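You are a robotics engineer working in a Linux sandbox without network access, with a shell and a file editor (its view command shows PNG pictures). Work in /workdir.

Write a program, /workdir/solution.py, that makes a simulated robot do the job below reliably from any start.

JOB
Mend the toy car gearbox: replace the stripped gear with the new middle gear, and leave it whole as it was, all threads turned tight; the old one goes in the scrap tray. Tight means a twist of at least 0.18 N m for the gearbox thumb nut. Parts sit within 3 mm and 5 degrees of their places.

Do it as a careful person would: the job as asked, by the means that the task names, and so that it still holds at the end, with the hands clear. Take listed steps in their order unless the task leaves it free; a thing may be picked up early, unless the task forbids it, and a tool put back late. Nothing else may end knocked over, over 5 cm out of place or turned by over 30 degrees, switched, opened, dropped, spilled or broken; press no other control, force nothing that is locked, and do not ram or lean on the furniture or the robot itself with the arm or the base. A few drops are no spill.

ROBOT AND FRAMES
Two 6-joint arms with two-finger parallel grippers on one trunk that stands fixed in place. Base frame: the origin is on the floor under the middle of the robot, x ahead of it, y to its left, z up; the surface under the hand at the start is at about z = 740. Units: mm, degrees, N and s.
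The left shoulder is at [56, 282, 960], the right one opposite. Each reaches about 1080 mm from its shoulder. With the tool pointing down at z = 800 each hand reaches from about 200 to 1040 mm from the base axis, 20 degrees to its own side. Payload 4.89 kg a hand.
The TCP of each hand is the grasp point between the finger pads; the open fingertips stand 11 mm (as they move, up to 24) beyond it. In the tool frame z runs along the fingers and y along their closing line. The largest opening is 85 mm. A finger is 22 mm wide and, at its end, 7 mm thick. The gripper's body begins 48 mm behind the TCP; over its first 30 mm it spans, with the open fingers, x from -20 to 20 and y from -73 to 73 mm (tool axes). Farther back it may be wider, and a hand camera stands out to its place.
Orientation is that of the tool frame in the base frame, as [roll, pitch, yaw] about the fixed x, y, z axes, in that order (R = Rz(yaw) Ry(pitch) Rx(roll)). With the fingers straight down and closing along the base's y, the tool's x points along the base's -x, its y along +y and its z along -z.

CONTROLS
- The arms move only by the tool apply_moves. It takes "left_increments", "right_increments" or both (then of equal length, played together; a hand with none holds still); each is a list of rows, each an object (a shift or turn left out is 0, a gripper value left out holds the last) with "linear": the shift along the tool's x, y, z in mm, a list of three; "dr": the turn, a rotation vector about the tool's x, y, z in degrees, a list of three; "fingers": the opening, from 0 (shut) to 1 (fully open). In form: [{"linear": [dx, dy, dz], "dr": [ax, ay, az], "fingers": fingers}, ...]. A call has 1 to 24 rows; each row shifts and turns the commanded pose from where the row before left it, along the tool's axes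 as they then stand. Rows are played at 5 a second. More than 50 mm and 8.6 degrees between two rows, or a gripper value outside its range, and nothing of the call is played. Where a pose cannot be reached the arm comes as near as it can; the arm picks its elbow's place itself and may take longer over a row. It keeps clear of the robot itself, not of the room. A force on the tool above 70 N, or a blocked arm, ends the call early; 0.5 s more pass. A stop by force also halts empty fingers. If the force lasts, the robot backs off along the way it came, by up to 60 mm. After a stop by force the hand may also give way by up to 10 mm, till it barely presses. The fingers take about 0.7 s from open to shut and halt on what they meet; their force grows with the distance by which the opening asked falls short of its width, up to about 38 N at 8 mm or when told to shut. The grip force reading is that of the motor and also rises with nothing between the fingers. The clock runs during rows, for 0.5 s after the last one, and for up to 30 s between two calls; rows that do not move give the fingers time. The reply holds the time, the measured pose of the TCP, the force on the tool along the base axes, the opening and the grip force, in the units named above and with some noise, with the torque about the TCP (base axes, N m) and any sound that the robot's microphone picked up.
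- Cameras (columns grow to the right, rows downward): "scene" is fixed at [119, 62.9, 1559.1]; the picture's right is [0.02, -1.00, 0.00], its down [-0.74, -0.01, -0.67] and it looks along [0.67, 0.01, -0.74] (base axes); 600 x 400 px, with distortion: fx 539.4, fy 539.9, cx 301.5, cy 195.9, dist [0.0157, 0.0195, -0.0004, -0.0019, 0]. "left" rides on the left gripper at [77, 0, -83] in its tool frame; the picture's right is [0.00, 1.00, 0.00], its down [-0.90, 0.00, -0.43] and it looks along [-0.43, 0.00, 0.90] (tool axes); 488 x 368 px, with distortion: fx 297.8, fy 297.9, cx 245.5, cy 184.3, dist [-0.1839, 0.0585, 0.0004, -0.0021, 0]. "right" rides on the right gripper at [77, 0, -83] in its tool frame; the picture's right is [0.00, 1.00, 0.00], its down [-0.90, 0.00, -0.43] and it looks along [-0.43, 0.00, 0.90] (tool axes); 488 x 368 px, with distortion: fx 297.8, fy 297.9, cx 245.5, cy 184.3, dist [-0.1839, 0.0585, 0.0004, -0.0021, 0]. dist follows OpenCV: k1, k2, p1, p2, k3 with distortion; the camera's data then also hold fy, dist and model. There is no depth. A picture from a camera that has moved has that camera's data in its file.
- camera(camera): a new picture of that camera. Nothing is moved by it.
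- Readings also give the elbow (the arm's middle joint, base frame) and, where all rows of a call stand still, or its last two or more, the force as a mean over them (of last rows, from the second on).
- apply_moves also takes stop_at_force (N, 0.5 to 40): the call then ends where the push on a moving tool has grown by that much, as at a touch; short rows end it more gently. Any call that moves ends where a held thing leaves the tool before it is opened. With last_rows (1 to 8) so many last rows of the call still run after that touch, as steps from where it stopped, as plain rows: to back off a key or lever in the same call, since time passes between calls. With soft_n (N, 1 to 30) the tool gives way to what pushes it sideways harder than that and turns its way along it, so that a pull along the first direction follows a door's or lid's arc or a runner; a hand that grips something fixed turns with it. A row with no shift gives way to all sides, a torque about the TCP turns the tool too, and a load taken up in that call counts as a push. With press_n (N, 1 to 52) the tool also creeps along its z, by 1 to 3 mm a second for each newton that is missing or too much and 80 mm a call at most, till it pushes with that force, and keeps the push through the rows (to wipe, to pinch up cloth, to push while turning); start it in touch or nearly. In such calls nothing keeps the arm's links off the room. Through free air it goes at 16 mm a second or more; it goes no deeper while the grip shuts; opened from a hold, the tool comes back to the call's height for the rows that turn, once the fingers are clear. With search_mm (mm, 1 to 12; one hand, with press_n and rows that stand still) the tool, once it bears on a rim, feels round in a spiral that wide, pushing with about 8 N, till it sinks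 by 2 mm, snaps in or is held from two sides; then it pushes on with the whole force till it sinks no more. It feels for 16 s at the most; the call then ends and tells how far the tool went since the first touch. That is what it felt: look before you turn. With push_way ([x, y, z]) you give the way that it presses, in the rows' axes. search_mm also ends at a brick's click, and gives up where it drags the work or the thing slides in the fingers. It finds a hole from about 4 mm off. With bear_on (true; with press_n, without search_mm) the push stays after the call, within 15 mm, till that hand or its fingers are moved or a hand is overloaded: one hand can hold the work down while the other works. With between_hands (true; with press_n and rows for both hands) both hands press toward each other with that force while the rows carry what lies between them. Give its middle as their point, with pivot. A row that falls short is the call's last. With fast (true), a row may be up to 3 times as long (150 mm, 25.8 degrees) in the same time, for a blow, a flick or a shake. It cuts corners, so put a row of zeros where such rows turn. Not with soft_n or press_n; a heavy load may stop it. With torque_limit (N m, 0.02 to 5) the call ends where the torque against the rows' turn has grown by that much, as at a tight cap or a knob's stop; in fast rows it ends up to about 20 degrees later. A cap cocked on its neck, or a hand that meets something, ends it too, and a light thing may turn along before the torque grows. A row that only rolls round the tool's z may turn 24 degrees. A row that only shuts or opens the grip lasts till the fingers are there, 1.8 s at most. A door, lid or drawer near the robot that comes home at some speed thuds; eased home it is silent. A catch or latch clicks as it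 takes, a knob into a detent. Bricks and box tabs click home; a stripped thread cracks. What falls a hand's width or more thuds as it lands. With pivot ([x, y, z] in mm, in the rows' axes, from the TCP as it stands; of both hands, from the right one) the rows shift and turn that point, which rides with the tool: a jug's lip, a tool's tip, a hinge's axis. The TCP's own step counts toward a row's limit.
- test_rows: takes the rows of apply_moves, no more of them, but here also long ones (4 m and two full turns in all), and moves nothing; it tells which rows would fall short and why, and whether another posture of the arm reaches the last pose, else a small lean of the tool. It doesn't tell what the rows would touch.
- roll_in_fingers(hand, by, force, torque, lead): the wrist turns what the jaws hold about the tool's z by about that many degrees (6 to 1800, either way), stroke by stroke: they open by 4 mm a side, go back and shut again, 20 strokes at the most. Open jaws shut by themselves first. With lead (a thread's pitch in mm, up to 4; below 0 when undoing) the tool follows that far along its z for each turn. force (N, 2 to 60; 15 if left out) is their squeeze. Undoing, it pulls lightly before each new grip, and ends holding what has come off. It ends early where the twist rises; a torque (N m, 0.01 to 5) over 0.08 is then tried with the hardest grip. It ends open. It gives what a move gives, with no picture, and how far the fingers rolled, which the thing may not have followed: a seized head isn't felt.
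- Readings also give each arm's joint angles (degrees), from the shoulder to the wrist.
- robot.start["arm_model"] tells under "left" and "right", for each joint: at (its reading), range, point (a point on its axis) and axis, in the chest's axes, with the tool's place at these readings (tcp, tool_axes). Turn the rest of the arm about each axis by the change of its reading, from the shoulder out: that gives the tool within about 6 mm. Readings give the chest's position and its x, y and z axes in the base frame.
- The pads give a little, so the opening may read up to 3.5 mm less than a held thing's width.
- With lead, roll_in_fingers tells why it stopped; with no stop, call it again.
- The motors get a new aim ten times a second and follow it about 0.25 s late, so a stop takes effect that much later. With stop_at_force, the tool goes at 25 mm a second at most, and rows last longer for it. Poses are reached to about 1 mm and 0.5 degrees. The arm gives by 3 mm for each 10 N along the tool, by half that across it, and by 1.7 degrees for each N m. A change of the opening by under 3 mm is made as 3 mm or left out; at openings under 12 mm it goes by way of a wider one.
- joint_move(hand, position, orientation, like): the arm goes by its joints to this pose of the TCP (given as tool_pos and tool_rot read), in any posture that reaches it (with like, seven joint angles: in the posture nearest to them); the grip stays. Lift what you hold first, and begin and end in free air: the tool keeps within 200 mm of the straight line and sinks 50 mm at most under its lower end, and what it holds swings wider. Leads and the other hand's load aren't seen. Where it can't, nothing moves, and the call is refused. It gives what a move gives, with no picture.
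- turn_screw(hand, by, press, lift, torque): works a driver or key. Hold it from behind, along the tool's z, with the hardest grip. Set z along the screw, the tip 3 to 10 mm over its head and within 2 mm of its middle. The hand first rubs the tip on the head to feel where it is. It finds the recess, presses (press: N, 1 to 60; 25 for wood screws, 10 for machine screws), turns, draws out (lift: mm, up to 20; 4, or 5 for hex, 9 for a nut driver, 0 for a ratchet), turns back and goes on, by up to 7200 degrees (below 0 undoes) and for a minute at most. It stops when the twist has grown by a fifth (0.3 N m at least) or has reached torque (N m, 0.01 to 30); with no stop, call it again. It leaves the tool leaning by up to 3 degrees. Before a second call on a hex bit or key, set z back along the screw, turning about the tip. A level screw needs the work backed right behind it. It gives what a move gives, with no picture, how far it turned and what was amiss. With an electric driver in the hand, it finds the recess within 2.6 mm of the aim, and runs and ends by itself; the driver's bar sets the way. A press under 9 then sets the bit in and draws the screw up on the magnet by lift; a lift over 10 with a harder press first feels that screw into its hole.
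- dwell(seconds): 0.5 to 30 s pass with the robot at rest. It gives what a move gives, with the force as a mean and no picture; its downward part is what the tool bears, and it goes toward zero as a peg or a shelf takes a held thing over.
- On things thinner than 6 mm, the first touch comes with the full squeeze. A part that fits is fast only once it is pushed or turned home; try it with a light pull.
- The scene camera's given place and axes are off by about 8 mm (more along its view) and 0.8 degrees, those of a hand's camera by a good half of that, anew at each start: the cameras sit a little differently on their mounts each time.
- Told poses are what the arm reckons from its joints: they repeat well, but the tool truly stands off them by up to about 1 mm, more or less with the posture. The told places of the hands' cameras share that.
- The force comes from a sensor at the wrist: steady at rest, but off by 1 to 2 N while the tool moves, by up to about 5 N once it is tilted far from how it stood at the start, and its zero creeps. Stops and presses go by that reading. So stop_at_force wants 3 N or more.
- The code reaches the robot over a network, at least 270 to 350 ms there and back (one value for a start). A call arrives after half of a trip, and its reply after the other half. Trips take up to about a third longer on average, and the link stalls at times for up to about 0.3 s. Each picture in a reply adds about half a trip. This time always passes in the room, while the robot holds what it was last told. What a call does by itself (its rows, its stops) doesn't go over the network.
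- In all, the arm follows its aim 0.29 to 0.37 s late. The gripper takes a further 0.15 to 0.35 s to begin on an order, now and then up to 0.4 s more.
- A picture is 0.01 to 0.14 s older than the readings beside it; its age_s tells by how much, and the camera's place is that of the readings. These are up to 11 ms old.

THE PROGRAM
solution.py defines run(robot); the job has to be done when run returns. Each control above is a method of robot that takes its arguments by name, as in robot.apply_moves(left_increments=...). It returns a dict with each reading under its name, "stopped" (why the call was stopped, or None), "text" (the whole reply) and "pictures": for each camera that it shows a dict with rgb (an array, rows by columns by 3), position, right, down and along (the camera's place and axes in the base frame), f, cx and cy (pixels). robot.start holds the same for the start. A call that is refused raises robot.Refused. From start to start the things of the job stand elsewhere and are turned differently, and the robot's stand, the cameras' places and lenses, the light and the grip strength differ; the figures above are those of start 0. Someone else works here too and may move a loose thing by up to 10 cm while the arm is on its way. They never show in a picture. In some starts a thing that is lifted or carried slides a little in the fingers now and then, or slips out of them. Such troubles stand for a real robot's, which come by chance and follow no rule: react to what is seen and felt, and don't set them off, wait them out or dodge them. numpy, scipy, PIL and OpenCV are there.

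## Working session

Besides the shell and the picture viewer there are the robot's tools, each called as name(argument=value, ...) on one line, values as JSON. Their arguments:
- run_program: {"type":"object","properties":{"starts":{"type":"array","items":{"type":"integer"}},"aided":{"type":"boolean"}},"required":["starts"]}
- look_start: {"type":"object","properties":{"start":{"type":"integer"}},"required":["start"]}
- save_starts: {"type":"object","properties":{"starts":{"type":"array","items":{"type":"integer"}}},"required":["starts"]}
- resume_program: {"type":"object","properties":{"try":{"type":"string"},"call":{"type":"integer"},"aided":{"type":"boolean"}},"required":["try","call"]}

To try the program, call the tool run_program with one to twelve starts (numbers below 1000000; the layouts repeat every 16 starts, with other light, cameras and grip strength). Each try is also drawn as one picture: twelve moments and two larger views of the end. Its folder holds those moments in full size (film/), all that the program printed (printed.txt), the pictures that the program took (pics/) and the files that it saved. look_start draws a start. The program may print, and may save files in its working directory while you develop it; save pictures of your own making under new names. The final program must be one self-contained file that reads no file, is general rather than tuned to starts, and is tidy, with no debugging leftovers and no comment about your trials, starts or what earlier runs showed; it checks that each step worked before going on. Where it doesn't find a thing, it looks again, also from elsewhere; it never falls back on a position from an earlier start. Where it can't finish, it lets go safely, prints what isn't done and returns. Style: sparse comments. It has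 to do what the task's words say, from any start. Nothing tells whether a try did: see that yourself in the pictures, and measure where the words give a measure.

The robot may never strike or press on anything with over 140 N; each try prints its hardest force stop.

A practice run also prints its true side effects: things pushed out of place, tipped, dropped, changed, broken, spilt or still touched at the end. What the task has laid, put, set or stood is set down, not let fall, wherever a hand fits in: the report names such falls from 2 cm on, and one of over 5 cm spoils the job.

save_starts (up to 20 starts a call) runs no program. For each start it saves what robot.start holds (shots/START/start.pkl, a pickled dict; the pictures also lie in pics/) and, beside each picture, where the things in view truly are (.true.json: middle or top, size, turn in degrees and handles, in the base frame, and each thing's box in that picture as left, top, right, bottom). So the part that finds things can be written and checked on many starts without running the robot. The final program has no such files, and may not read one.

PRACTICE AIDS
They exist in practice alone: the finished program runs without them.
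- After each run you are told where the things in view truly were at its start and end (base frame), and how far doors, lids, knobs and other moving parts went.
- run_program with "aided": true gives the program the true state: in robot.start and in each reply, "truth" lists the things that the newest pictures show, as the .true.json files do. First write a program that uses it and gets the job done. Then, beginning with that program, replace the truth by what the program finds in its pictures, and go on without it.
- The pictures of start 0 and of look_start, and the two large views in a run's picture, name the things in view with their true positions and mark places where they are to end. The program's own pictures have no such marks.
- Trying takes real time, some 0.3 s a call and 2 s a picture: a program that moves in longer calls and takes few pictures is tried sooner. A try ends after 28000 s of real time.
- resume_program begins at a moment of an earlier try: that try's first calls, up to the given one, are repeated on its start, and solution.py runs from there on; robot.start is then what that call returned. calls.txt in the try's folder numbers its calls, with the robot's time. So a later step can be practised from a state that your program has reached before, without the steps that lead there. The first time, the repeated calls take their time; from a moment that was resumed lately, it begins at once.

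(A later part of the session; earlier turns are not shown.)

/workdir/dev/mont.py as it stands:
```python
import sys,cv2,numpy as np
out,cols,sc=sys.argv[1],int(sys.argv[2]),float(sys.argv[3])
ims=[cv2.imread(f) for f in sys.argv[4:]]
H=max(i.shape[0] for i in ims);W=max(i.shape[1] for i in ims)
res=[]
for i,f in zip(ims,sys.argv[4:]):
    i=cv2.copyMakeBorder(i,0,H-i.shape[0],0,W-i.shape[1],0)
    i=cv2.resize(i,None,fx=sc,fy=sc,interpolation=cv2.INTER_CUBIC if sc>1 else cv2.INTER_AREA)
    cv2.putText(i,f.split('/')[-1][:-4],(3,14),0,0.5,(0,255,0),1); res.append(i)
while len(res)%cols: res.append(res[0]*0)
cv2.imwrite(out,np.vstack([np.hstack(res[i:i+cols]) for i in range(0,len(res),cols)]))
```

View /tmp/m1.png

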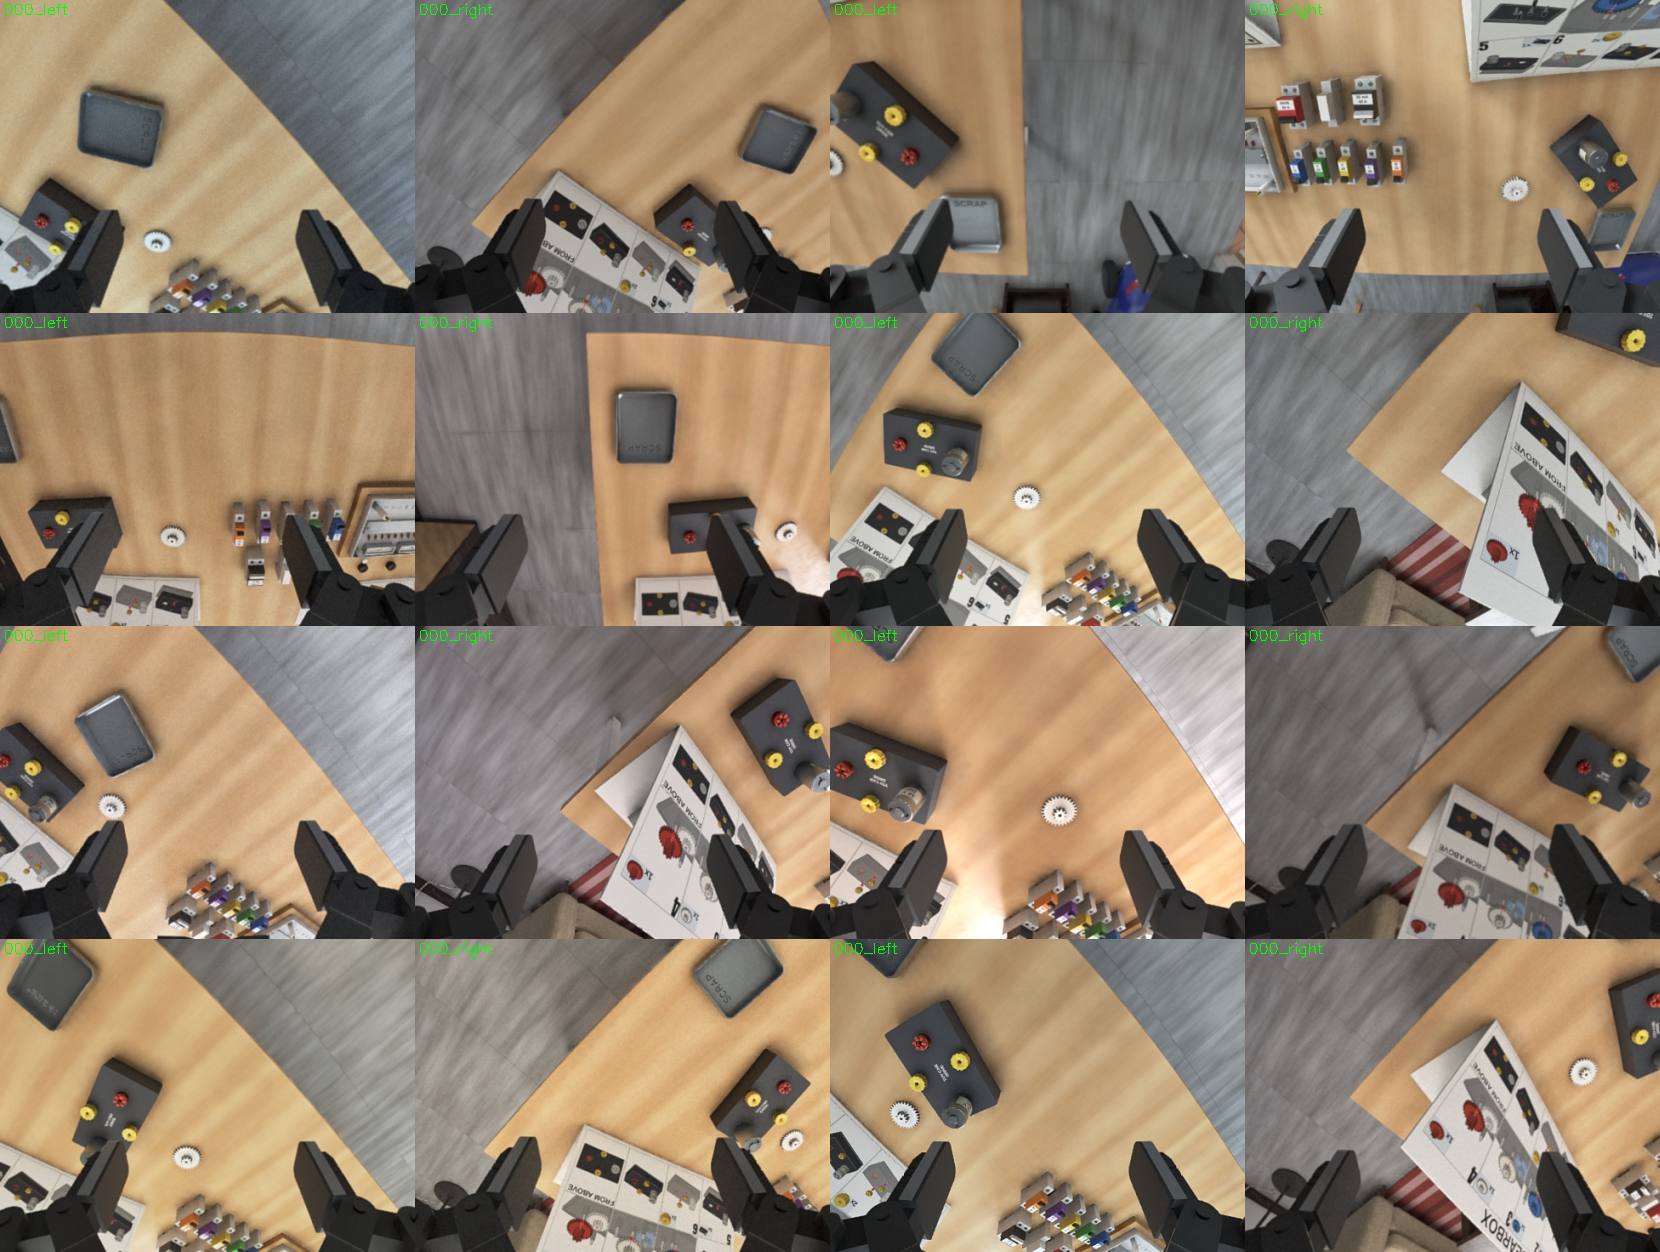

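```bash
cd /workdir; python3 dev/mont.py /tmp/m1.png 4 0.9 runs/003_start2/pics/0{02,04,07,16,18,21}_left.png runs/006_start2/pics/{074,078,083,085,096,098,100,102}_left.png runs/007_start2/pics/{109,111,113,115,121,123}_left.png;  python3 dev/mont.py /tmp/m2.png 4 0.9 runs/007_start2/pics/{128,130,132,134,140,142,144,151,153,157}_left.png runs/009_start2/pics/{165,169,173,177,181,186}_left.png runs/004_start2/pics/{005,010,016,027}_left.png
```

```text
(no output)
```

View /tmp/m1.png

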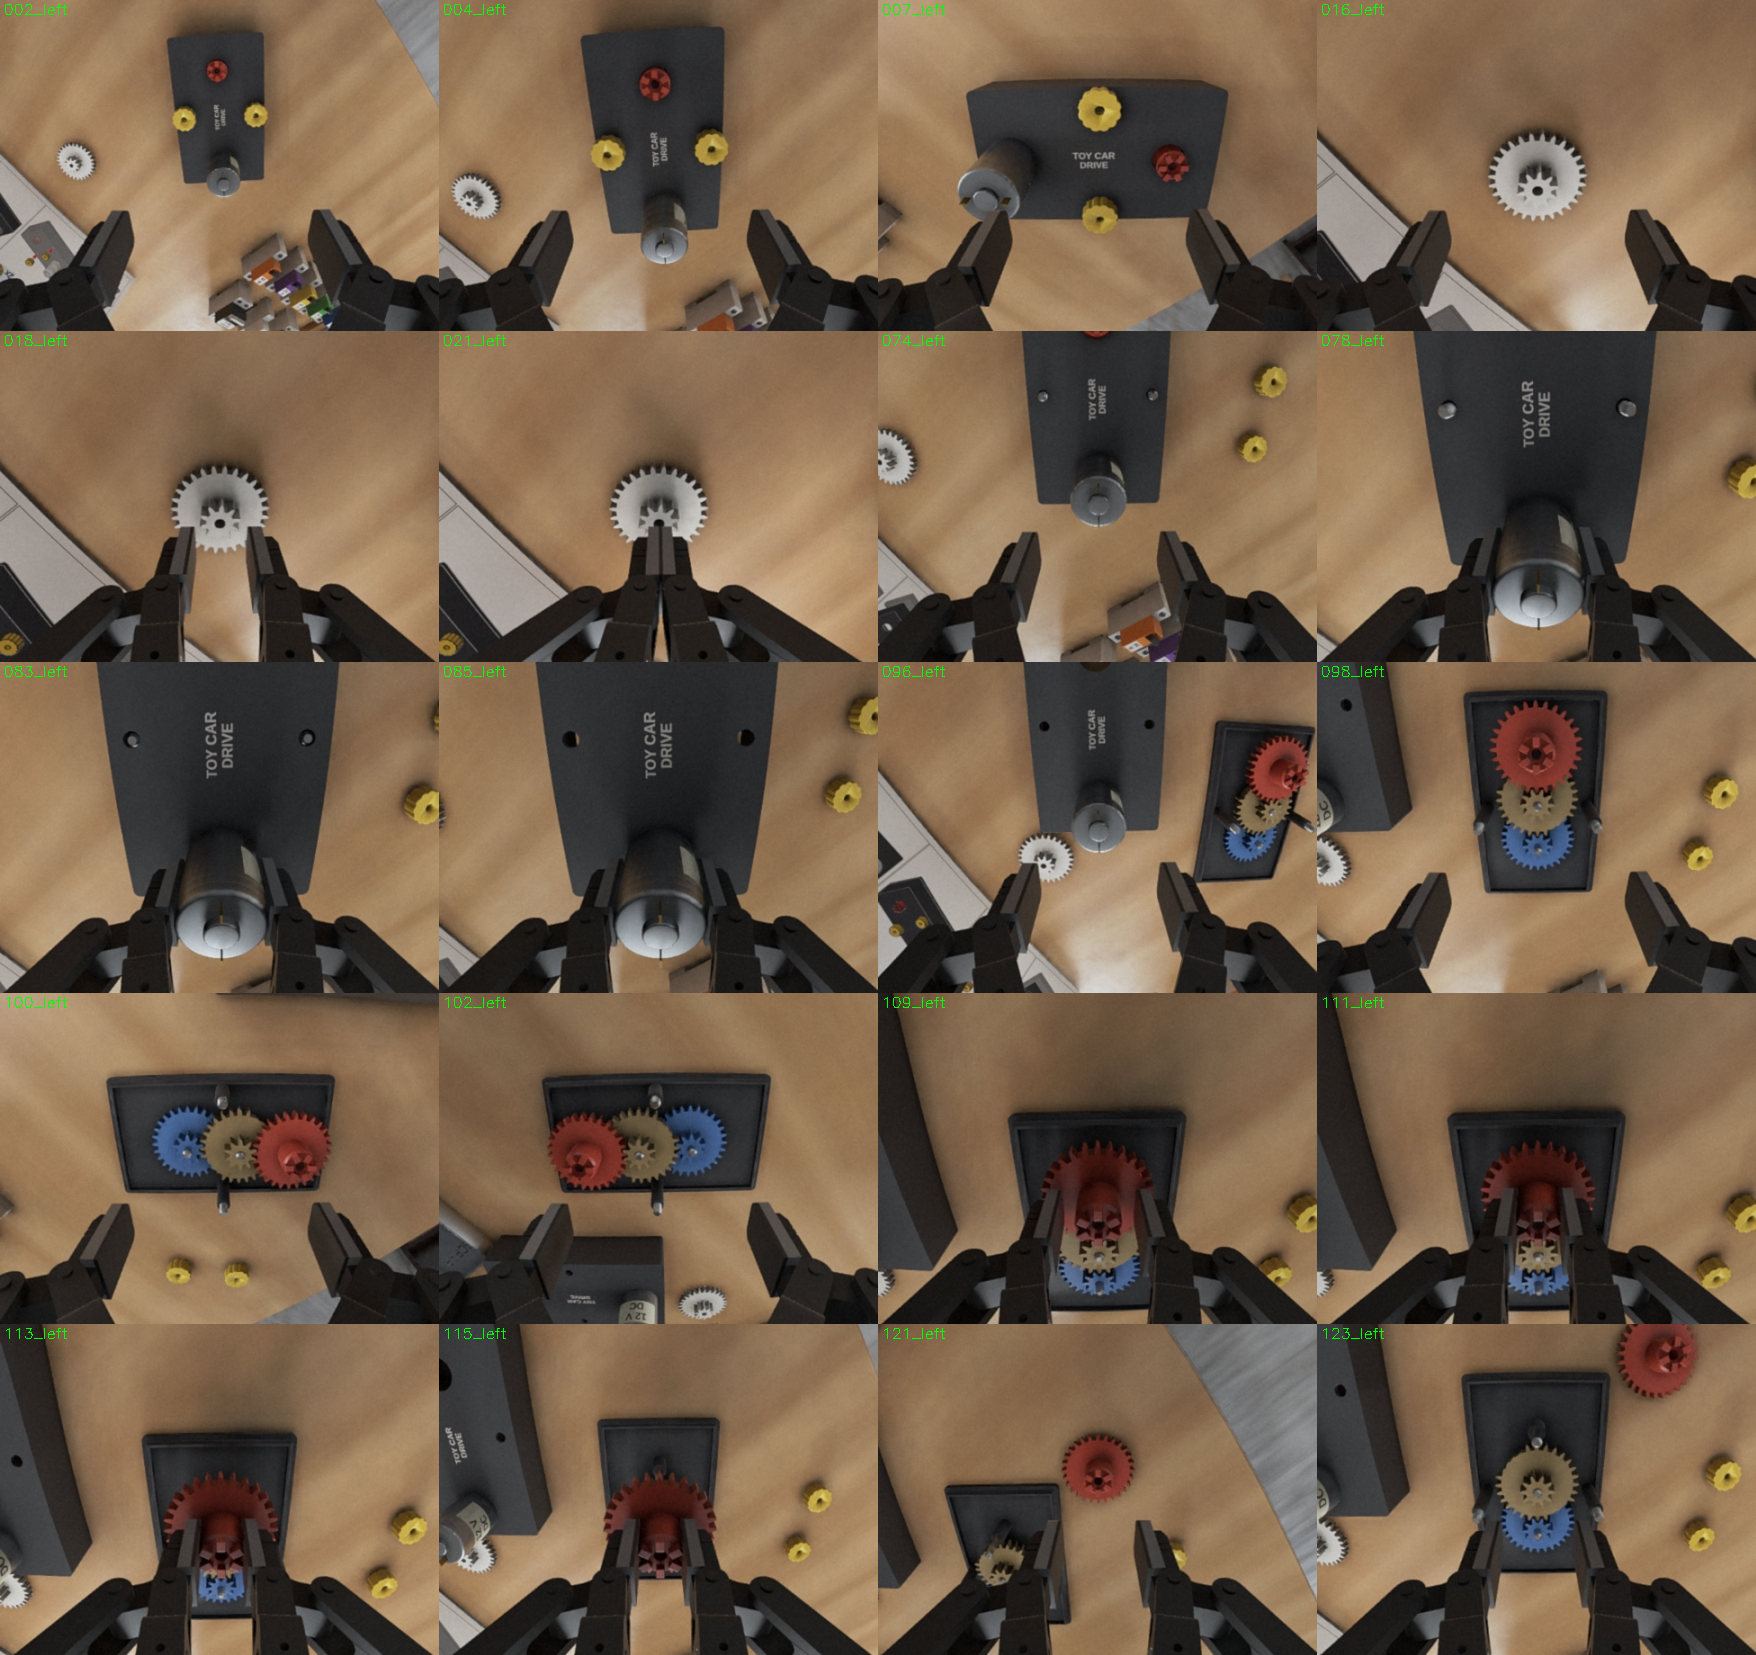

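View /tmp/m2.png

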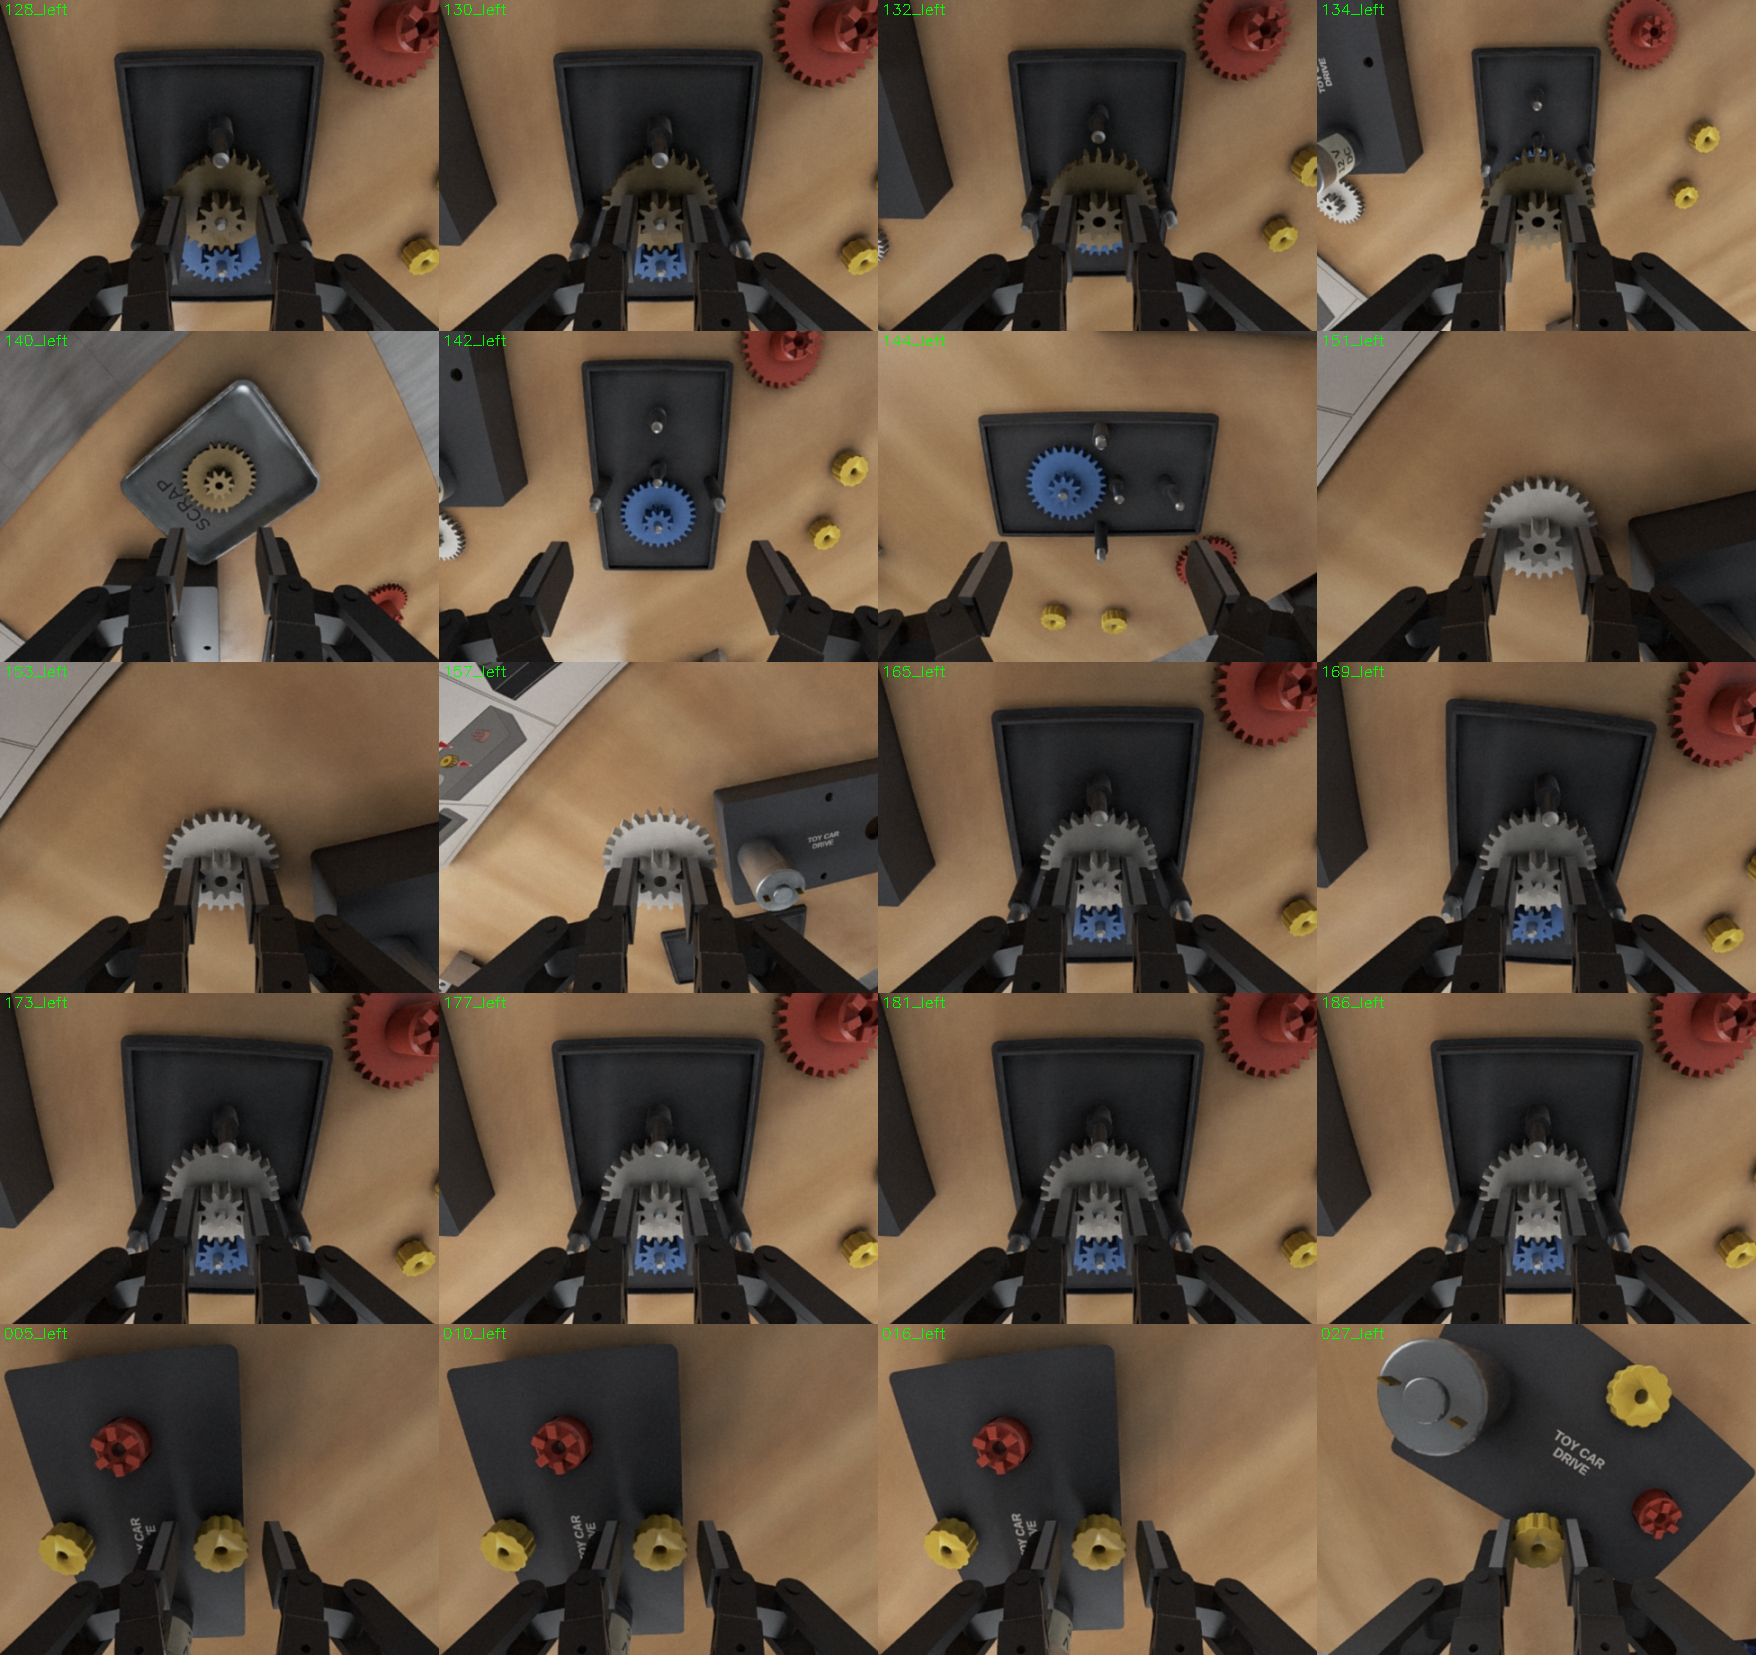

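```bash
cd /workdir; cat dev/e8.py; cat dev/e9.py; grep -v "^ " runs/011_start2/printed.txt | cut -c1-260 | tail -22; python3 -c "
import json,glob
for n in range(16):
    T={}
    for f in glob.glob(f'shots/{n}/pics/*.true.json'):
        for t in json.load(open(f))['things']: T.setdefault(t['name'],t)
    print(n,[T[k]['yaw'] for k in ('gearbox base','drive gear','gearbox thumb nut','gearbox cover') if k in T])
import pickle
s=pickle.load(open('shots/3/start.pkl','rb')); print({k:v for k,v in s.items() if k not in('pictures','text','arm_model')}); print(s['arm_model']['left'])
"
```

```text
def run(robot):
    x=X(robot); h='left'
    R=down(-174); pin=np.array([658.0,34.7,0]); off=np.array([2.3,0,0]); p=pin-R@off
    x.cmd[h]=(np.array([p[0],p[1],790.0]),R)
    x.grip(h,0.42); x.go(h,[p[0],p[1],860],R); x.snap(h)
    def take(p,z,R=R,f=0.42):
        x.go(h,[*p,z+70],R,f=f); x.snap(h); x.go(h,[*p,z],R); 
        x.grip(h,0.0)
        x.go(h,[*p,890],R)
    take([560,110],774.7)
    p=[619.7,30.7]
    x.go(h,[*p,890],R); x.go(h,[*p,832],R); x.snap(h); x.go(h,[*p,798],R,stop_at_force=4); x.grip(h,0.42); x.go(h,[*p,860],R); x.truth(x.snap(h))
    x.go(h,[*p,900],R);x.go(h,[669,-125,900],R)
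    take([669,-125],812.3,f=0.7)
    p=[734.0,42.7]; R=down(-174.5)
    x.go(h,[*p,890],R); x.go(h,[*p,870],R); x.snap(h); x.go(h,[*p,812],R,stop_at_force=5); x.truth(x.snap(h)); x.grip(h,0.7); x.go(h,[*p,890],R); x.truth(x.snap(h))
    take([639.5,189.4],768.3,down(180),0.5)
    p=[666.3,75.8]; R=down(180)
    x.go(h,[*p,890],R); x.go(h,[*p,830],R); x.snap(h); x.go(h,[*p,810],R,stop_at_force=3); x.truth(x.snap(h),'nut','base')
def run(robot):
    x=X(robot); h='left'
    def roll(a,n): return [{'dr':[0,0,a/n]}]*n
    x.rows(h,[{'linear':[0,0,0.8]}]+roll(168,7),'first',torque_limit=0.12)
    x.truth(x.snap(h),'nut','base')
    for i in range(9):
        x.rows(h,[{'fingers':0.39}]+roll(-300,12),'back',fast=True)
        x.rows(h,[{'fingers':0.0},{'linear':[0,0,0.83]}],'grip')
        x.rows(h,roll(300,13),'turn',torque_limit=0.12)
        st=x.last['stopped']
        x.truth(x.snap(h),'nut','base')
        if st: break
first 708.9 P 665.8 76.0 818.9 R 179.9 0.0 12.0 F 0.3 0.3 0.5 T 0.06 0.02 0.05 gap 25.0 32.6 
back 713.5 P 666.7 75.1 818.5 R -180.0 0.2 -48.0 F 0.3 -0.3 0.3 T 0.03 0.01 0.01 gap 33.9 0.0 
grip 715.3 P 666.7 75.2 818.5 R -180.0 0.2 -48.1 F -0.2 0.2 3.0 T 0.04 -0.01 0.01 gap 25.7 32.8 
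turn 719.0 P 666.3 75.3 817.9 R -179.9 0.0 12.1 F 0.4 -0.3 0.4 T -0.02 -0.02 0.04 gap 25.7 32.9 
back 723.5 P 666.4 75.1 818.1 R 179.9 0.2 -48.1 F 0.2 -0.6 0.2 T 0.07 0.02 -0.01 gap 33.5 0.0 
grip 725.4 P 666.3 75.0 818.2 R 179.9 0.2 -48.1 F -0.3 -0.2 2.8 T 0.04 0.01 -0.01 gap 25.7 33.1 
turn 729.0 P 666.6 75.5 817.4 R 179.9 0.1 11.8 F 0.2 -0.3 3.1 T 0.02 -0.03 0.03 gap 25.7 32.4 
back 733.6 P 666.1 75.6 817.3 R 179.8 0.1 -48.0 F 0.0 0.0 0.2 T 0.02 -0.01 0.01 gap 33.5 0.1 
grip 735.7 P 666.1 75.5 817.4 R 179.9 0.0 -48.0 F -0.5 0.1 2.9 T 0.03 -0.03 0.03 gap 25.0 32.8 
turn 739.3 P 666.4 75.3 816.3 R 179.9 0.0 12.1 F 0.5 -0.1 0.6 T -0.02 -0.02 0.03 gap 25.0 32.6 
back 743.9 P 666.4 75.2 816.0 R 179.9 0.2 -48.2 F 0.2 0.1 0.3 T -0.03 0.03 0.02 gap 33.9 0.0 
grip 745.8 P 666.3 75.2 816.1 R 179.9 0.2 -48.2 F -0.2 0.3 2.9 T -0.01 0.02 0.02 gap 25.7 32.9 
turn 749.4 P 666.2 75.2 815.4 R 180.0 0.1 11.9 F 0.1 0.3 0.2 T -0.05 -0.02 0.05 gap 25.7 33.0 
back 753.8 P 666.3 75.0 815.6 R 179.8 0.2 -48.4 F 0.4 0.0 0.1 T 0.01 0.04 -0.01 gap 33.5 0.1 
grip 756.1 P 666.4 75.0 815.7 R 179.8 0.2 -48.4 F 0.1 0.3 3.2 T 0.0 0.03 0.0 gap 26.1 33.3 
turn 760.6 P 666.3 75.2 814.9 R 179.8 -0.1 11.8 F 0.4 0.2 0.8 T -0.04 -0.03 0.05 gap 26.1 32.4 
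back 765.2 P 666.0 75.1 814.5 R -180.0 0.2 -48.3 F -0.2 0.3 0.2 T -0.04 -0.03 0.0 gap 33.5 0.0 
grip 767.1 P 666.0 75.1 814.6 R -180.0 0.2 -48.3 F -0.1 0.4 2.7 T -0.01 0.03 -0.01 gap 25.0 32.9 
turn 772.4 P 666.3 75.2 813.6 R 180.0 0.2 11.9 F 0.1 -0.1 0.3 T 0.0 -0.02 0.04 gap 25.0 33.0 
back 777.0 P 666.2 75.2 813.6 R -180.0 0.1 -48.3 F 0.0 0.1 0.4 T 0.0 -0.02 0.01 gap 33.9 0.1 
grip 779.0 P 666.2 75.1 813.6 R -180.0 0.2 -48.3 F -0.2 0.2 3.0 T 0.01 0.0 0.01 gap 25.7 32.2 
turn 782.0 P 666.1 75.3 813.1 R -179.9 0.1 112.3 F -0.1 0.3 2.1 T -0.09 0.18 -0.1 gap 25.0 33.2 stopped in row 11 (left hand): the torque grew by the amount asked; th
0 [-131.0, -131.0, -131.0, -131.0]
1 [-113.0, -113.0, -113.0, -113.0]
2 [-177.0, -177.0, -177.0, -177.0]
3 [44.0, 44.0, 44.0, 44.0]
4 [170.0, 170.0, 170.0, 170.0]
5 [-85.0, -85.0, -85.0, -85.0]
6 [-104.0, -104.0, -104.0, -104.0]
7 [-163.0, -163.0, -163.0, -163.0]
8 [-103.0, -103.0, -103.0, -103.0]
9 [149.0, 149.0, 149.0, 149.0]
10 [150.0, 150.0, 150.0, 150.0]
11 [-140.0, -140.0, -140.0, -140.0]
12 [-151.0, -151.0, -151.0, -151.0]
13 [-155.0, -155.0, -155.0, -155.0]
14 [-114.0, -114.0, -114.0, -114.0]
15 [-174.0, -174.0, -174.0, -174.0]
{'stopped': None, 'time': 0.0, 'left_tool_pos': [698.7, 242.9, 1024.7], 'left_tool_rot': [-180.0, 0.0, 180.0], 'left_wrist_force': [0.2, 0.1, 0.1], 'left_ft_torque': [-0.01, 0.02, 0.0], 'left_finger_gap': 85.3, 'left_grasp_force': 0.1, 'left_joint angles': [3.8, 23.0, 0.0, 79.4, 102.4, 90.0, 3.8], 'left_elbow': [226.2, 401.9, 1350.8], 'right_tool_pos': [593.6, -275.1, 1118.5], 'right_tool_rot': [180.0, 0.0, 180.0], 'right_wrist_force': [-0.2, 0.5, -0.2], 'right_ft_torque': [-0.06, -0.03, 0.0], 'right_finger_gap': 85.3, 'right_grasp_force': 0.0, 'right_joint angles': [1.2, 6.1, 0.0, 87.2, 93.3, 90.0, 1.2], 'right_elbow':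 [104.9, -412.0, 1383.0], 'chest position': [-0.0, -0.1, 960.0], 'chest axes': [[1.0, -0.0004, 0.0], [0.0004, 1.0, 0.0], [0.0, 0.0, 1.0]]}
{'at': [3.8, 23.04, 0.01, 79.39, 102.41, 89.98, 3.8], 'range': [[-170.0, 170.0], [-95.0, 112.0], [0.0, 0.0], [2.0, 164.0], [-66.0, 273.0], [-170.0, 170.0], [-175.0, 175.0]], 'point': [[60.0, 420.0, 0.0], [50.8, 282.3, 0.0], [50.8, 282.3, 0.0], [225.5, 402.0, 391.1], [607.5, 376.6, 306.7], [599.1, 249.9, 306.7], [698.8, 243.2, 206.7]], 'axis': [[0.0, 0.0, -1.0], [0.0663, 0.9978, 0.0], [0.0, 0.0, 0.0], [0.0663, 0.9978, 0.0], [-0.0663, -0.9978, 0.0], [0.9978, -0.0663, -0.0004], [0.0004, 0.0003, 1.0]], 'slides': [False, False, False, False, False, False, False], 'tcp': [698.7, 243.2, 64.6], 'tool_axes': [[-1.0, 0.0, 0.0004], [0.0, 1.0, -0.0003], [-0.0004, -0.0003, -1.0]]}
```

```bash
mkdir -p /workdir/src; cd /workdir/src; cat > a_head.py <<'EOF'
"""Replace the stripped middle gear of the toy car gearbox. Units: mm, degrees, N."""
from dataclasses import dataclass

import cv2
import numpy as np
from scipy import ndimage
from scipy.spatial.transform import Rotation

TABLE = 740.0
UP = np.array([0.0, 0.0, 1.0])


class Trouble(Exception):
    """The job cannot go on."""


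def wrap(angle, period=360.0):
    return (angle + period / 2) % period - period / 2


def way(yaw):
    yaw = np.radians(yaw)
    return np.stack([np.cos(yaw), np.sin(yaw)], -1)


def turned(rotvec):
    return Rotation.from_rotvec(rotvec, degrees=True).as_matrix()


def rotvec(axes):
    return Rotation.from_matrix(axes).as_rotvec(degrees=True)


def down(yaw):
    """Axes of a tool that points down, with its camera toward yaw."""
    c, s = way(yaw)
    return np.array([[c, s, 0], [s, -c, 0], [0, 0, -1.0]])


def yaw_of(axes):
    return np.degrees(np.arctan2(axes[1, 0], axes[0, 0]))


def at(xy, z):
    xy = np.asarray(xy, float)[..., :2]
    return np.concatenate([xy, np.broadcast_to(np.asarray(z, float)[..., None], xy.shape[:-1] + (1,))], -1)


def apart(a, b):
    return np.linalg.norm(np.asarray(a)[..., :2] - np.asarray(b)[..., :2], axis=-1)

EOF
cat > b_hand.py <<'EOF'

# ---------------------------------------------------------------- arms

UPPER_ARM, FOREARM, WRIST_ASIDE, WRIST_OUT, WRIST_UP, SHOULDER_Z = 425.0, 392.0, 134.0, 100.0, 242.0, 960.0
WRIST_RANGE = 168.0
FULL_GAP = 85.0
GIVE = np.array([0.15, 0.15, 0.3])  # mm per N


class Hand:
    """One arm, always pointing down. Rows add to the commanded pose, so that pose is tracked here."""

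    def __init__(self, robot, name):
        self.robot, self.name, self.reply = robot, name, robot.start
        self.side = 1 if name == 'left' else -1
        self.base = np.array(robot.start['arm_model'][name]['point'][0][:2], float)
        self.aim, self.aim_axes = self.position, self.axes
        self.mount = np.zeros(6)  # how the camera sits off its told place
        self.calibrated = False

    def read(self, key):
        return np.array(self.reply[f'{self.name}_{key}'], float)

    @property
    def position(self):
        return self.read('tool_pos')

    @property
    def axes(self):
        return Rotation.from_euler('xyz', self.read('tool_rot'), degrees=True).as_matrix()

    @property
    def yaw(self):
        return yaw_of(self.aim_axes)

    @property
    def gap(self):
        return float(self.read('finger_gap'))

    @property
    def force(self):
        return self.read('mean force' if f'{self.name}_mean force' in self.reply else 'wrist_force')

    def heading(self, point):
        """Direction of the arm's plane when the tool is at point."""
        d = np.asarray(point)[..., :2] - self.base
        aside = np.arcsin(np.minimum(WRIST_ASIDE / np.linalg.norm(d, axis=-1), 1))
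        return np.degrees(np.arctan2(d[..., 1], d[..., 0]) + self.side * aside)

    def wrist(self, point, yaw):
        return wrap(yaw - 180 - self.heading(point))

    def wrist_yaw(self, point, wrist):
        return self.heading(point) + 180 + wrist

    def radius(self, z):
        """How far from its base the arm holds the tool at height z without being stretched out."""
        out = np.sqrt((UPPER_ARM + FOREARM - 8) ** 2 - (z + WRIST_UP - SHOULDER_Z) ** 2)
        return np.hypot(out + WRIST_OUT, WRIST_ASIDE)

    def spare(self, point, z):
        """Reach to spare at point; negative where it is too far or too near."""
        r = apart(point, self.base)
        return np.minimum(self.radius(z) - r, r - 300)

    def within_reach(self, point):
        d = point[:2] - self.base
        return at(self.base + d * min(1, self.radius(point[2]) / np.linalg.norm(d)), point[2])

    def play(self, rows, **options):
        """Play rows in as few calls as possible. Returns why the arm stopped early, if it did."""
        for first in range(0, len(rows), 24):
            chunk = rows[first:first + 24]
            self.reply = self.robot.apply_moves(**{f'{self.name}_increments': chunk}, **options)
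            self.track(chunk)
            if self.reply['stopped']:
                return self.reply['stopped']
        return None

    def track(self, rows):
        position, axes = self.position - GIVE * self.force, self.axes
        path = [(self.aim, self.aim_axes)]
        for row in rows:
            p, r = path[-1]
            shift, turn = np.array(row.get('linear', [0, 0, 0])), np.array(row.get('dr', [0, 0, 0]))
            shares = np.linspace(0, 1, 41)[1:] if self.reply['stopped'] else [1]
            path += [(p + r @ shift * k, r @ turned(turn * k)) for k in shares]
        p, r = path[-1]
        if self.reply['stopped']:
            p, r = min(path, key=lambda q: np.linalg.norm(q[0] - position) + np.linalg.norm(rotvec(q[1].T @ axes)))
        shift, turn = position - p, rotvec(r.T @ axes)
        self.aim = p + shift * (1 if np.linalg.norm(shift) > 2.5 else 0.2)
        self.aim_axes = r @ turned(turn * (1 if np.linalg.norm(turn) > 2.5 else 0.2))

    def go(self, *stops, step=40.0, gap=None, still=1, **options):
        """Straight lines through stops, each a (point, yaw)."""
        p, r = self.aim, self.aim_axes
        a = self.wrist_yaw(p, self.wrist(p, self.yaw))
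        rows = []
        for point, yaw in stops:
            b = self.wrist_yaw(point, np.clip(self.wrist(point, yaw), -WRIST_RANGE - 4, WRIST_RANGE + 4))
            n = int(np.ceil(max(np.linalg.norm(point - p) / step, abs(b - a) / 8, 1e-3)))
            for q, axes in zip(np.linspace(p, point, n + 1)[1:], map(down, np.linspace(a, b, n + 1)[1:])):
                rows.append({'linear': (r.T @ (q - p)).tolist(), 'dr': rotvec(r.T @ axes).tolist()})
                p, r = q, axes
            a = b
        if gap is not None:
            rows[0]['fingers'] = gap / FULL_GAP
        return self.play(rows + [{}] * still, **options)

    def fingers(self, gap):
        self.play([{'fingers': gap / FULL_GAP}, {}, {}])

    @staticmethod
    def roll_rows(angle, step=24.0):
        """Rows that turn the tool clockwise as seen from above."""
        n = int(np.ceil(abs(angle) / step))
        return [{'dr': [0, 0, float(angle / n)]} for _ in range(n)]

    def swing(self, yaw):
        """Turn on the spot, within the wrist's range."""
        target = np.clip(self.wrist(self.aim, yaw), -WRIST_RANGE - 4, WRIST_RANGE + 4)
        return self.play(self.roll_rows(self.wrist(self.aim, self.yaw) - target))

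EOF
cat > z_debug.py <<'EOF'


# ======== development wrapper (not part of the final program)
import pickle, time, traceback
class _Spy:
    def __init__(s, robot):
        s.r = robot; s.start = robot.start; s.Refused = robot.Refused; s.shots = []; s.last = robot.start; s.n = 0; s.truth = robot.start.get('truth'); s.tag = ''
        s.log = open('log.txt', 'w')
        for c in ('left', 'right', 'scene'):
            s.shots.append(dict(n=0, tag='start', cam=c, pic=robot.start['pictures'][c], truth=robot.start.get('truth'), read={k: v for k, v in robot.start.items() if k not in ('pictures', 'truth', 'text')}))
    def note(s, *a):
        print(*a, file=s.log); s.log.flush()
    def camera(s, camera):
        r = s.r.camera(camera=camera); s.n += 1; s.truth = r.get('truth')
        s.shots.append(dict(n=s.n, tag=s.tag, cam=camera, pic=r['pictures'][camera], truth=r.get('truth'), read={k: v for k, v in s.last.items() if k not in ('pictures', 'truth', 'text')}))
        s.note(s.n, 'camera', camera, [(t['name'][-9:], *[int(v) for v in t['centre']], int(t['yaw']), t.get('tilt')) for t in (s.truth or []) if 'centre' in t and any(k in t['name'] for k in ('base', ' gear', 'nut', 'cover', 'tray'))])
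        return r
    def apply_moves(s, **kw):
        r = s.r.apply_moves(**kw); s.n += 1; s.last = r
        h = 'left' if 'left_increments' in kw else 'right'
        j = lambda k: ' '.join(str(v) for v in r[h + k])
        extra = [x for x in r['text'].split('\n') if not x.startswith(('left_', 'right_', 'time', 'chest', 'left joints', 'right joints', 'stopped'))]
        s.note(s.n, h[0].upper(), r['time'], len(kw[h + '_increments']), 'P', j('_tool_pos'), 'R', j('_tool_rot'), 'F', j('_mean force' if h + '_mean force' in r else '_wrist_force'), 'T', j('_ft_torque'), 'gap', r[h + '_finger_gap'], r[h + '_grasp_force'], (r['stopped'] or '')[:260], extra or '')
        return r
    def __getattr__(s, k): return getattr(s.r, k)
_run = run
def run(robot):
    spy = _Spy(robot); globals()['SPY'] = spy
    try: _run(spy)
    except Exception: traceback.print_exc(); print(traceback.format_exc())
    finally: pickle.dump(spy.shots, open('shots.pkl', 'wb'))
EOF
cat > /workdir/dev/c1.py <<'EOF'

def run(robot):
    T={}
    def snap(h,tag):
        robot.tag=tag; r=robot.camera(camera=h.name)
        for t in r['truth']: T[t['name']]=t
    hands=[Hand(robot,n) for n in ('left','right')]
    def rest(h): h.go((at(h.aim,1150),h.yaw) ,(np.array([400,520*h.side,1150.]),180))
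    rest(hands[1])
    for h in hands:
        s=h.side
        h.go((at(h.aim,1150),h.yaw),(np.array([480,s*330,1150.]),s*90)); snap(h,'survey')
        h.go((np.array([430,s*90,1150.]),180)); snap(h,'survey')
        h.go((np.array([730,s*110,1150.]),s*90)); snap(h,'survey')
        rest(h)
    b=T['gearbox base']; c=np.array(b['centre']); 
    h=max(hands,key=lambda h:h.spare(c,900))
    yaws=sorted([b['yaw']+k*90 for k in range(4)],key=lambda y:h.wrist(c,y))
    h.go((h.within_reach(at(c,1150)),yaws[0]))
    for y in yaws:
        z=865 if abs(wrap(y-b['yaw'],180))<45 else 930
        h.swing(y); h.go((h.within_reach(at(c,z)),y)); snap(h,'calib'); robot.note('aim',h.aim.round(1),h.yaw.round(1))
    for name in ('middle gear','scrap tray'):
        g=np.array(T[name]['centre']); y=h.wrist_yaw(g,0)
        h.go((h.within_reach(at(h.aim,930)),h.yaw)); h.swing(h.wrist_yaw(h.aim,0)); h.go((h.within_reach(at(g,930)),y),(h.within_reach(at(g,865)),y)); snap(h,name)
    h.go((h.within_reach(at(h.aim,930)),h.yaw))
EOF
cd /workdir; cat src/a_head.py src/b_hand.py dev/c1.py src/z_debug.py > solution.py; python3 -c "import solution"
```

```text
(no output)
```

run_program(starts=[0,1,3,5], aided=true)

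```text
start 0: the program ran to its end; ended at 74 s after 37 calls; force stops 0; side effects: none; picture: runs/015_start0/film.png
truly, at the start (base frame, mm): gearbox base middle [814.0, 2.0, 766.0], turned -131.0 degrees; middle gear middle [865.0, 165.0, 750.0], turned -5.0 degrees; drive gear middle [781.0, -36.0, 782.0], turned -131.0 degrees; gearbox cover middle [814.0, 2.0, 793.0], turned -131.0 degrees; gearbox thumb nut middle [784.0, 28.0, 793.0], turned -131.0 degrees; gearbox thumb nut middle [844.0, -25.0, 793.0], turned -131.0 degrees; scrap tray inside top [622.0, 128.0, 744.0], turned -15.0 degrees; scrap tray middle [622.0, 128.0, 751.0], turned -15.0 degrees; gearbox leaflet middle [899.0, -187.0, 873.0], turned -130.0 degrees
truly, at the end (base frame, mm): gearbox base middle [814.0, 2.0, 766.0], turned -131.0 degrees; middle gear middle [865.0, 165.0, 750.0], turned -5.0 degrees; drive gear middle [781.0, -36.0, 782.0], turned -131.0 degrees; gearbox cover middle [814.0, 2.0, 793.0], turned -131.0 degrees; gearbox thumb nut middle [784.0, 28.0, 793.0], turned -131.0 degrees; gearbox thumb nut middle [844.0, -25.0, 793.0], turned -131.0 degrees; scrap tray inside top [622.0, 128.0, 744.0], turned -15.0 degrees; scrap tray middle [622.0, 128.0, 751.0], turned -15.0 degrees; circuit breaker middle [951.0, 216.0, 777.0], turned -135.0 degrees; gearbox leaflet middle [899.0, -187.0, 873.0], turned -130.0 degrees

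start 1: the program ran to its end; ended at 71 s after 37 calls; force stops 0; side effects: none; picture: runs/015_start1/film.png
truly, at the start (base frame, mm): gearbox base middle [631.0, -186.0, 766.0], turned -113.0 degrees; middle gear middle [707.0, 95.0, 750.0], turned 117.0 degrees; drive gear middle [612.0, -233.0, 782.0], turned -113.0 degrees; gearbox cover middle [631.0, -186.0, 793.0], turned -113.0 degrees; gearbox thumb nut middle [594.0, -171.0, 793.0], turned -113.0 degrees; gearbox thumb nut middle [668.0, -202.0, 793.0], turned -113.0 degrees; scrap tray inside top [389.0, -134.0, 744.0], turned -135.0 degrees; scrap tray middle [389.0, -134.0, 751.0], turned -135.0 degrees; gearbox leaflet middle [861.0, -337.0, 873.0], turned -123.0 degrees; circuit breaker middle [880.0, 75.0, 777.0], turned -135.0 degrees; circuit breaker middle [911.0, 115.0, 777.0], turned -135.0 degrees
truly, at the end (base frame, mm): gearbox base middle [631.0, -186.0, 766.0], turned -113.0 degrees; middle gear middle [707.0, 95.0, 750.0], turned 117.0 degrees; drive gear middle [612.0, -233.0, 782.0], turned -113.0 degrees; gearbox cover middle [631.0, -186.0, 793.0], turned -113.0 degrees; gearbox thumb nut middle [594.0, -171.0, 793.0], turned -113.0 degrees; gearbox thumb nut middle [668.0, -202.0, 793.0], turned -113.0 degrees; scrap tray inside top [389.0, -134.0, 744.0], turned -135.0 degrees; scrap tray middle [389.0, -134.0, 751.0], turned -135.0 degrees

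start 3: the program ran to its end; ended at 71 s after 37 calls; force stops 0; side effects: none; picture: runs/015_start3/film.png
truly, at the start (base frame, mm): gearbox base middle [736.0, 18.0, 766.0], turned 44.0 degrees; middle gear middle [807.0, -141.0, 750.0], turned -28.0 degrees; drive gear middle [773.0, 54.0, 782.0], turned 44.0 degrees; gearbox cover middle [736.0, 18.0, 793.0], turned 44.0 degrees; gearbox thumb nut middle [765.0, -10.0, 793.0], turned 44.0 degrees; gearbox thumb nut middle [709.0, 48.0, 793.0], turned 44.0 degrees; scrap tray inside top [930.0, 120.0, 744.0], turned 90.0 degrees; earth leakage switch middle [610.0, -420.0, 777.0], turned 90.0 degrees; scrap tray middle [930.0, 120.0, 751.0], turned 90.0 degrees; circuit breaker middle [730.0, -375.0, 777.0], turned 90.0 degrees; gearbox leaflet middle [461.0, -48.0, 873.0], turned 97.0 degrees; circuit breaker middle [737.0, -425.0, 777.0], turned 90.0 degrees; blank module middle [612.0, -490.0, 773.0], turned 90.0 degrees; circuit breaker middle [732.0, -475.0, 777.0], turned 90.0 degrees; main switch middle [615.0, -560.0, 777.0], turned 90.0 degrees
truly, at the end (base frame, mm): gearbox base middle [736.0, 18.0, 766.0], turned 44.0 degrees; middle gear middle [807.0, -141.0, 750.0], turned -28.0 degrees; drive gear middle [773.0, 54.0, 782.0], turned 44.0 degrees; gearbox cover middle [736.0, 18.0, 793.0], turned 44.0 degrees; gearbox thumb nut middle [765.0, -10.0, 793.0], turned 44.0 degrees; gearbox thumb nut middle [709.0, 48.0, 793.0], turned 44.0 degrees; scrap tray inside top [930.0, 120.0, 744.0], turned 90.0 degrees; scrap tray middle [930.0, 120.0, 751.0], turned 90.0 degrees; fuse box leaflet middle [411.0, -795.0, 873.0], turned 90.0 degrees; blank module middle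 [612.0, -490.0, 773.0], turned 90.0 degrees; main switch middle [615.0, -560.0, 777.0], turned 90.0 degrees; earth leakage switch middle [610.0, -420.0, 777.0], turned 90.0 degrees

start 5: the program ran to its end; ended at 73 s after 37 calls; force stops 0; side effects: none; picture: runs/015_start5/film.png
truly, at the start (base frame, mm): gearbox base middle [829.0, -23.0, 766.0], turned -85.0 degrees; middle gear middle [870.0, 186.0, 750.0], turned 147.0 degrees; drive gear middle [833.0, -74.0, 782.0], turned -85.0 degrees; gearbox cover middle [829.0, -23.0, 793.0], turned -85.0 degrees; gearbox thumb nut middle [789.0, -27.0, 793.0], turned -85.0 degrees; gearbox thumb nut middle [869.0, -21.0, 793.0], turned -85.0 degrees; scrap tray inside top [620.0, -170.0, 744.0], turned -90.0 degrees; scrap tray middle [620.0, -170.0, 751.0], turned -90.0 degrees; circuit breaker middle [820.0, 325.0, 777.0], turned -90.0 degrees; circuit breaker middle [813.0, 375.0, 777.0], turned -90.0 degrees; circuit breaker middle [818.0, 425.0, 777.0], turned -90.0 degrees
truly, at the end (base frame, mm): gearbox base middle [829.0, -23.0, 766.0], turned -85.0 degrees; middle gear middle [870.0, 186.0, 750.0], turned 147.0 degrees; drive gear middle [833.0, -74.0, 782.0], turned -85.0 degrees; gearbox cover middle [829.0, -23.0, 793.0], turned -85.0 degrees; gearbox thumb nut middle [789.0, -27.0, 793.0], turned -85.0 degrees; gearbox thumb nut middle [869.0, -21.0, 793.0], turned -85.0 degrees; scrap tray inside top [620.0, -170.0, 744.0], turned -90.0 degrees; scrap tray middle [620.0, -170.0, 751.0], turned -90.0 degrees
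```

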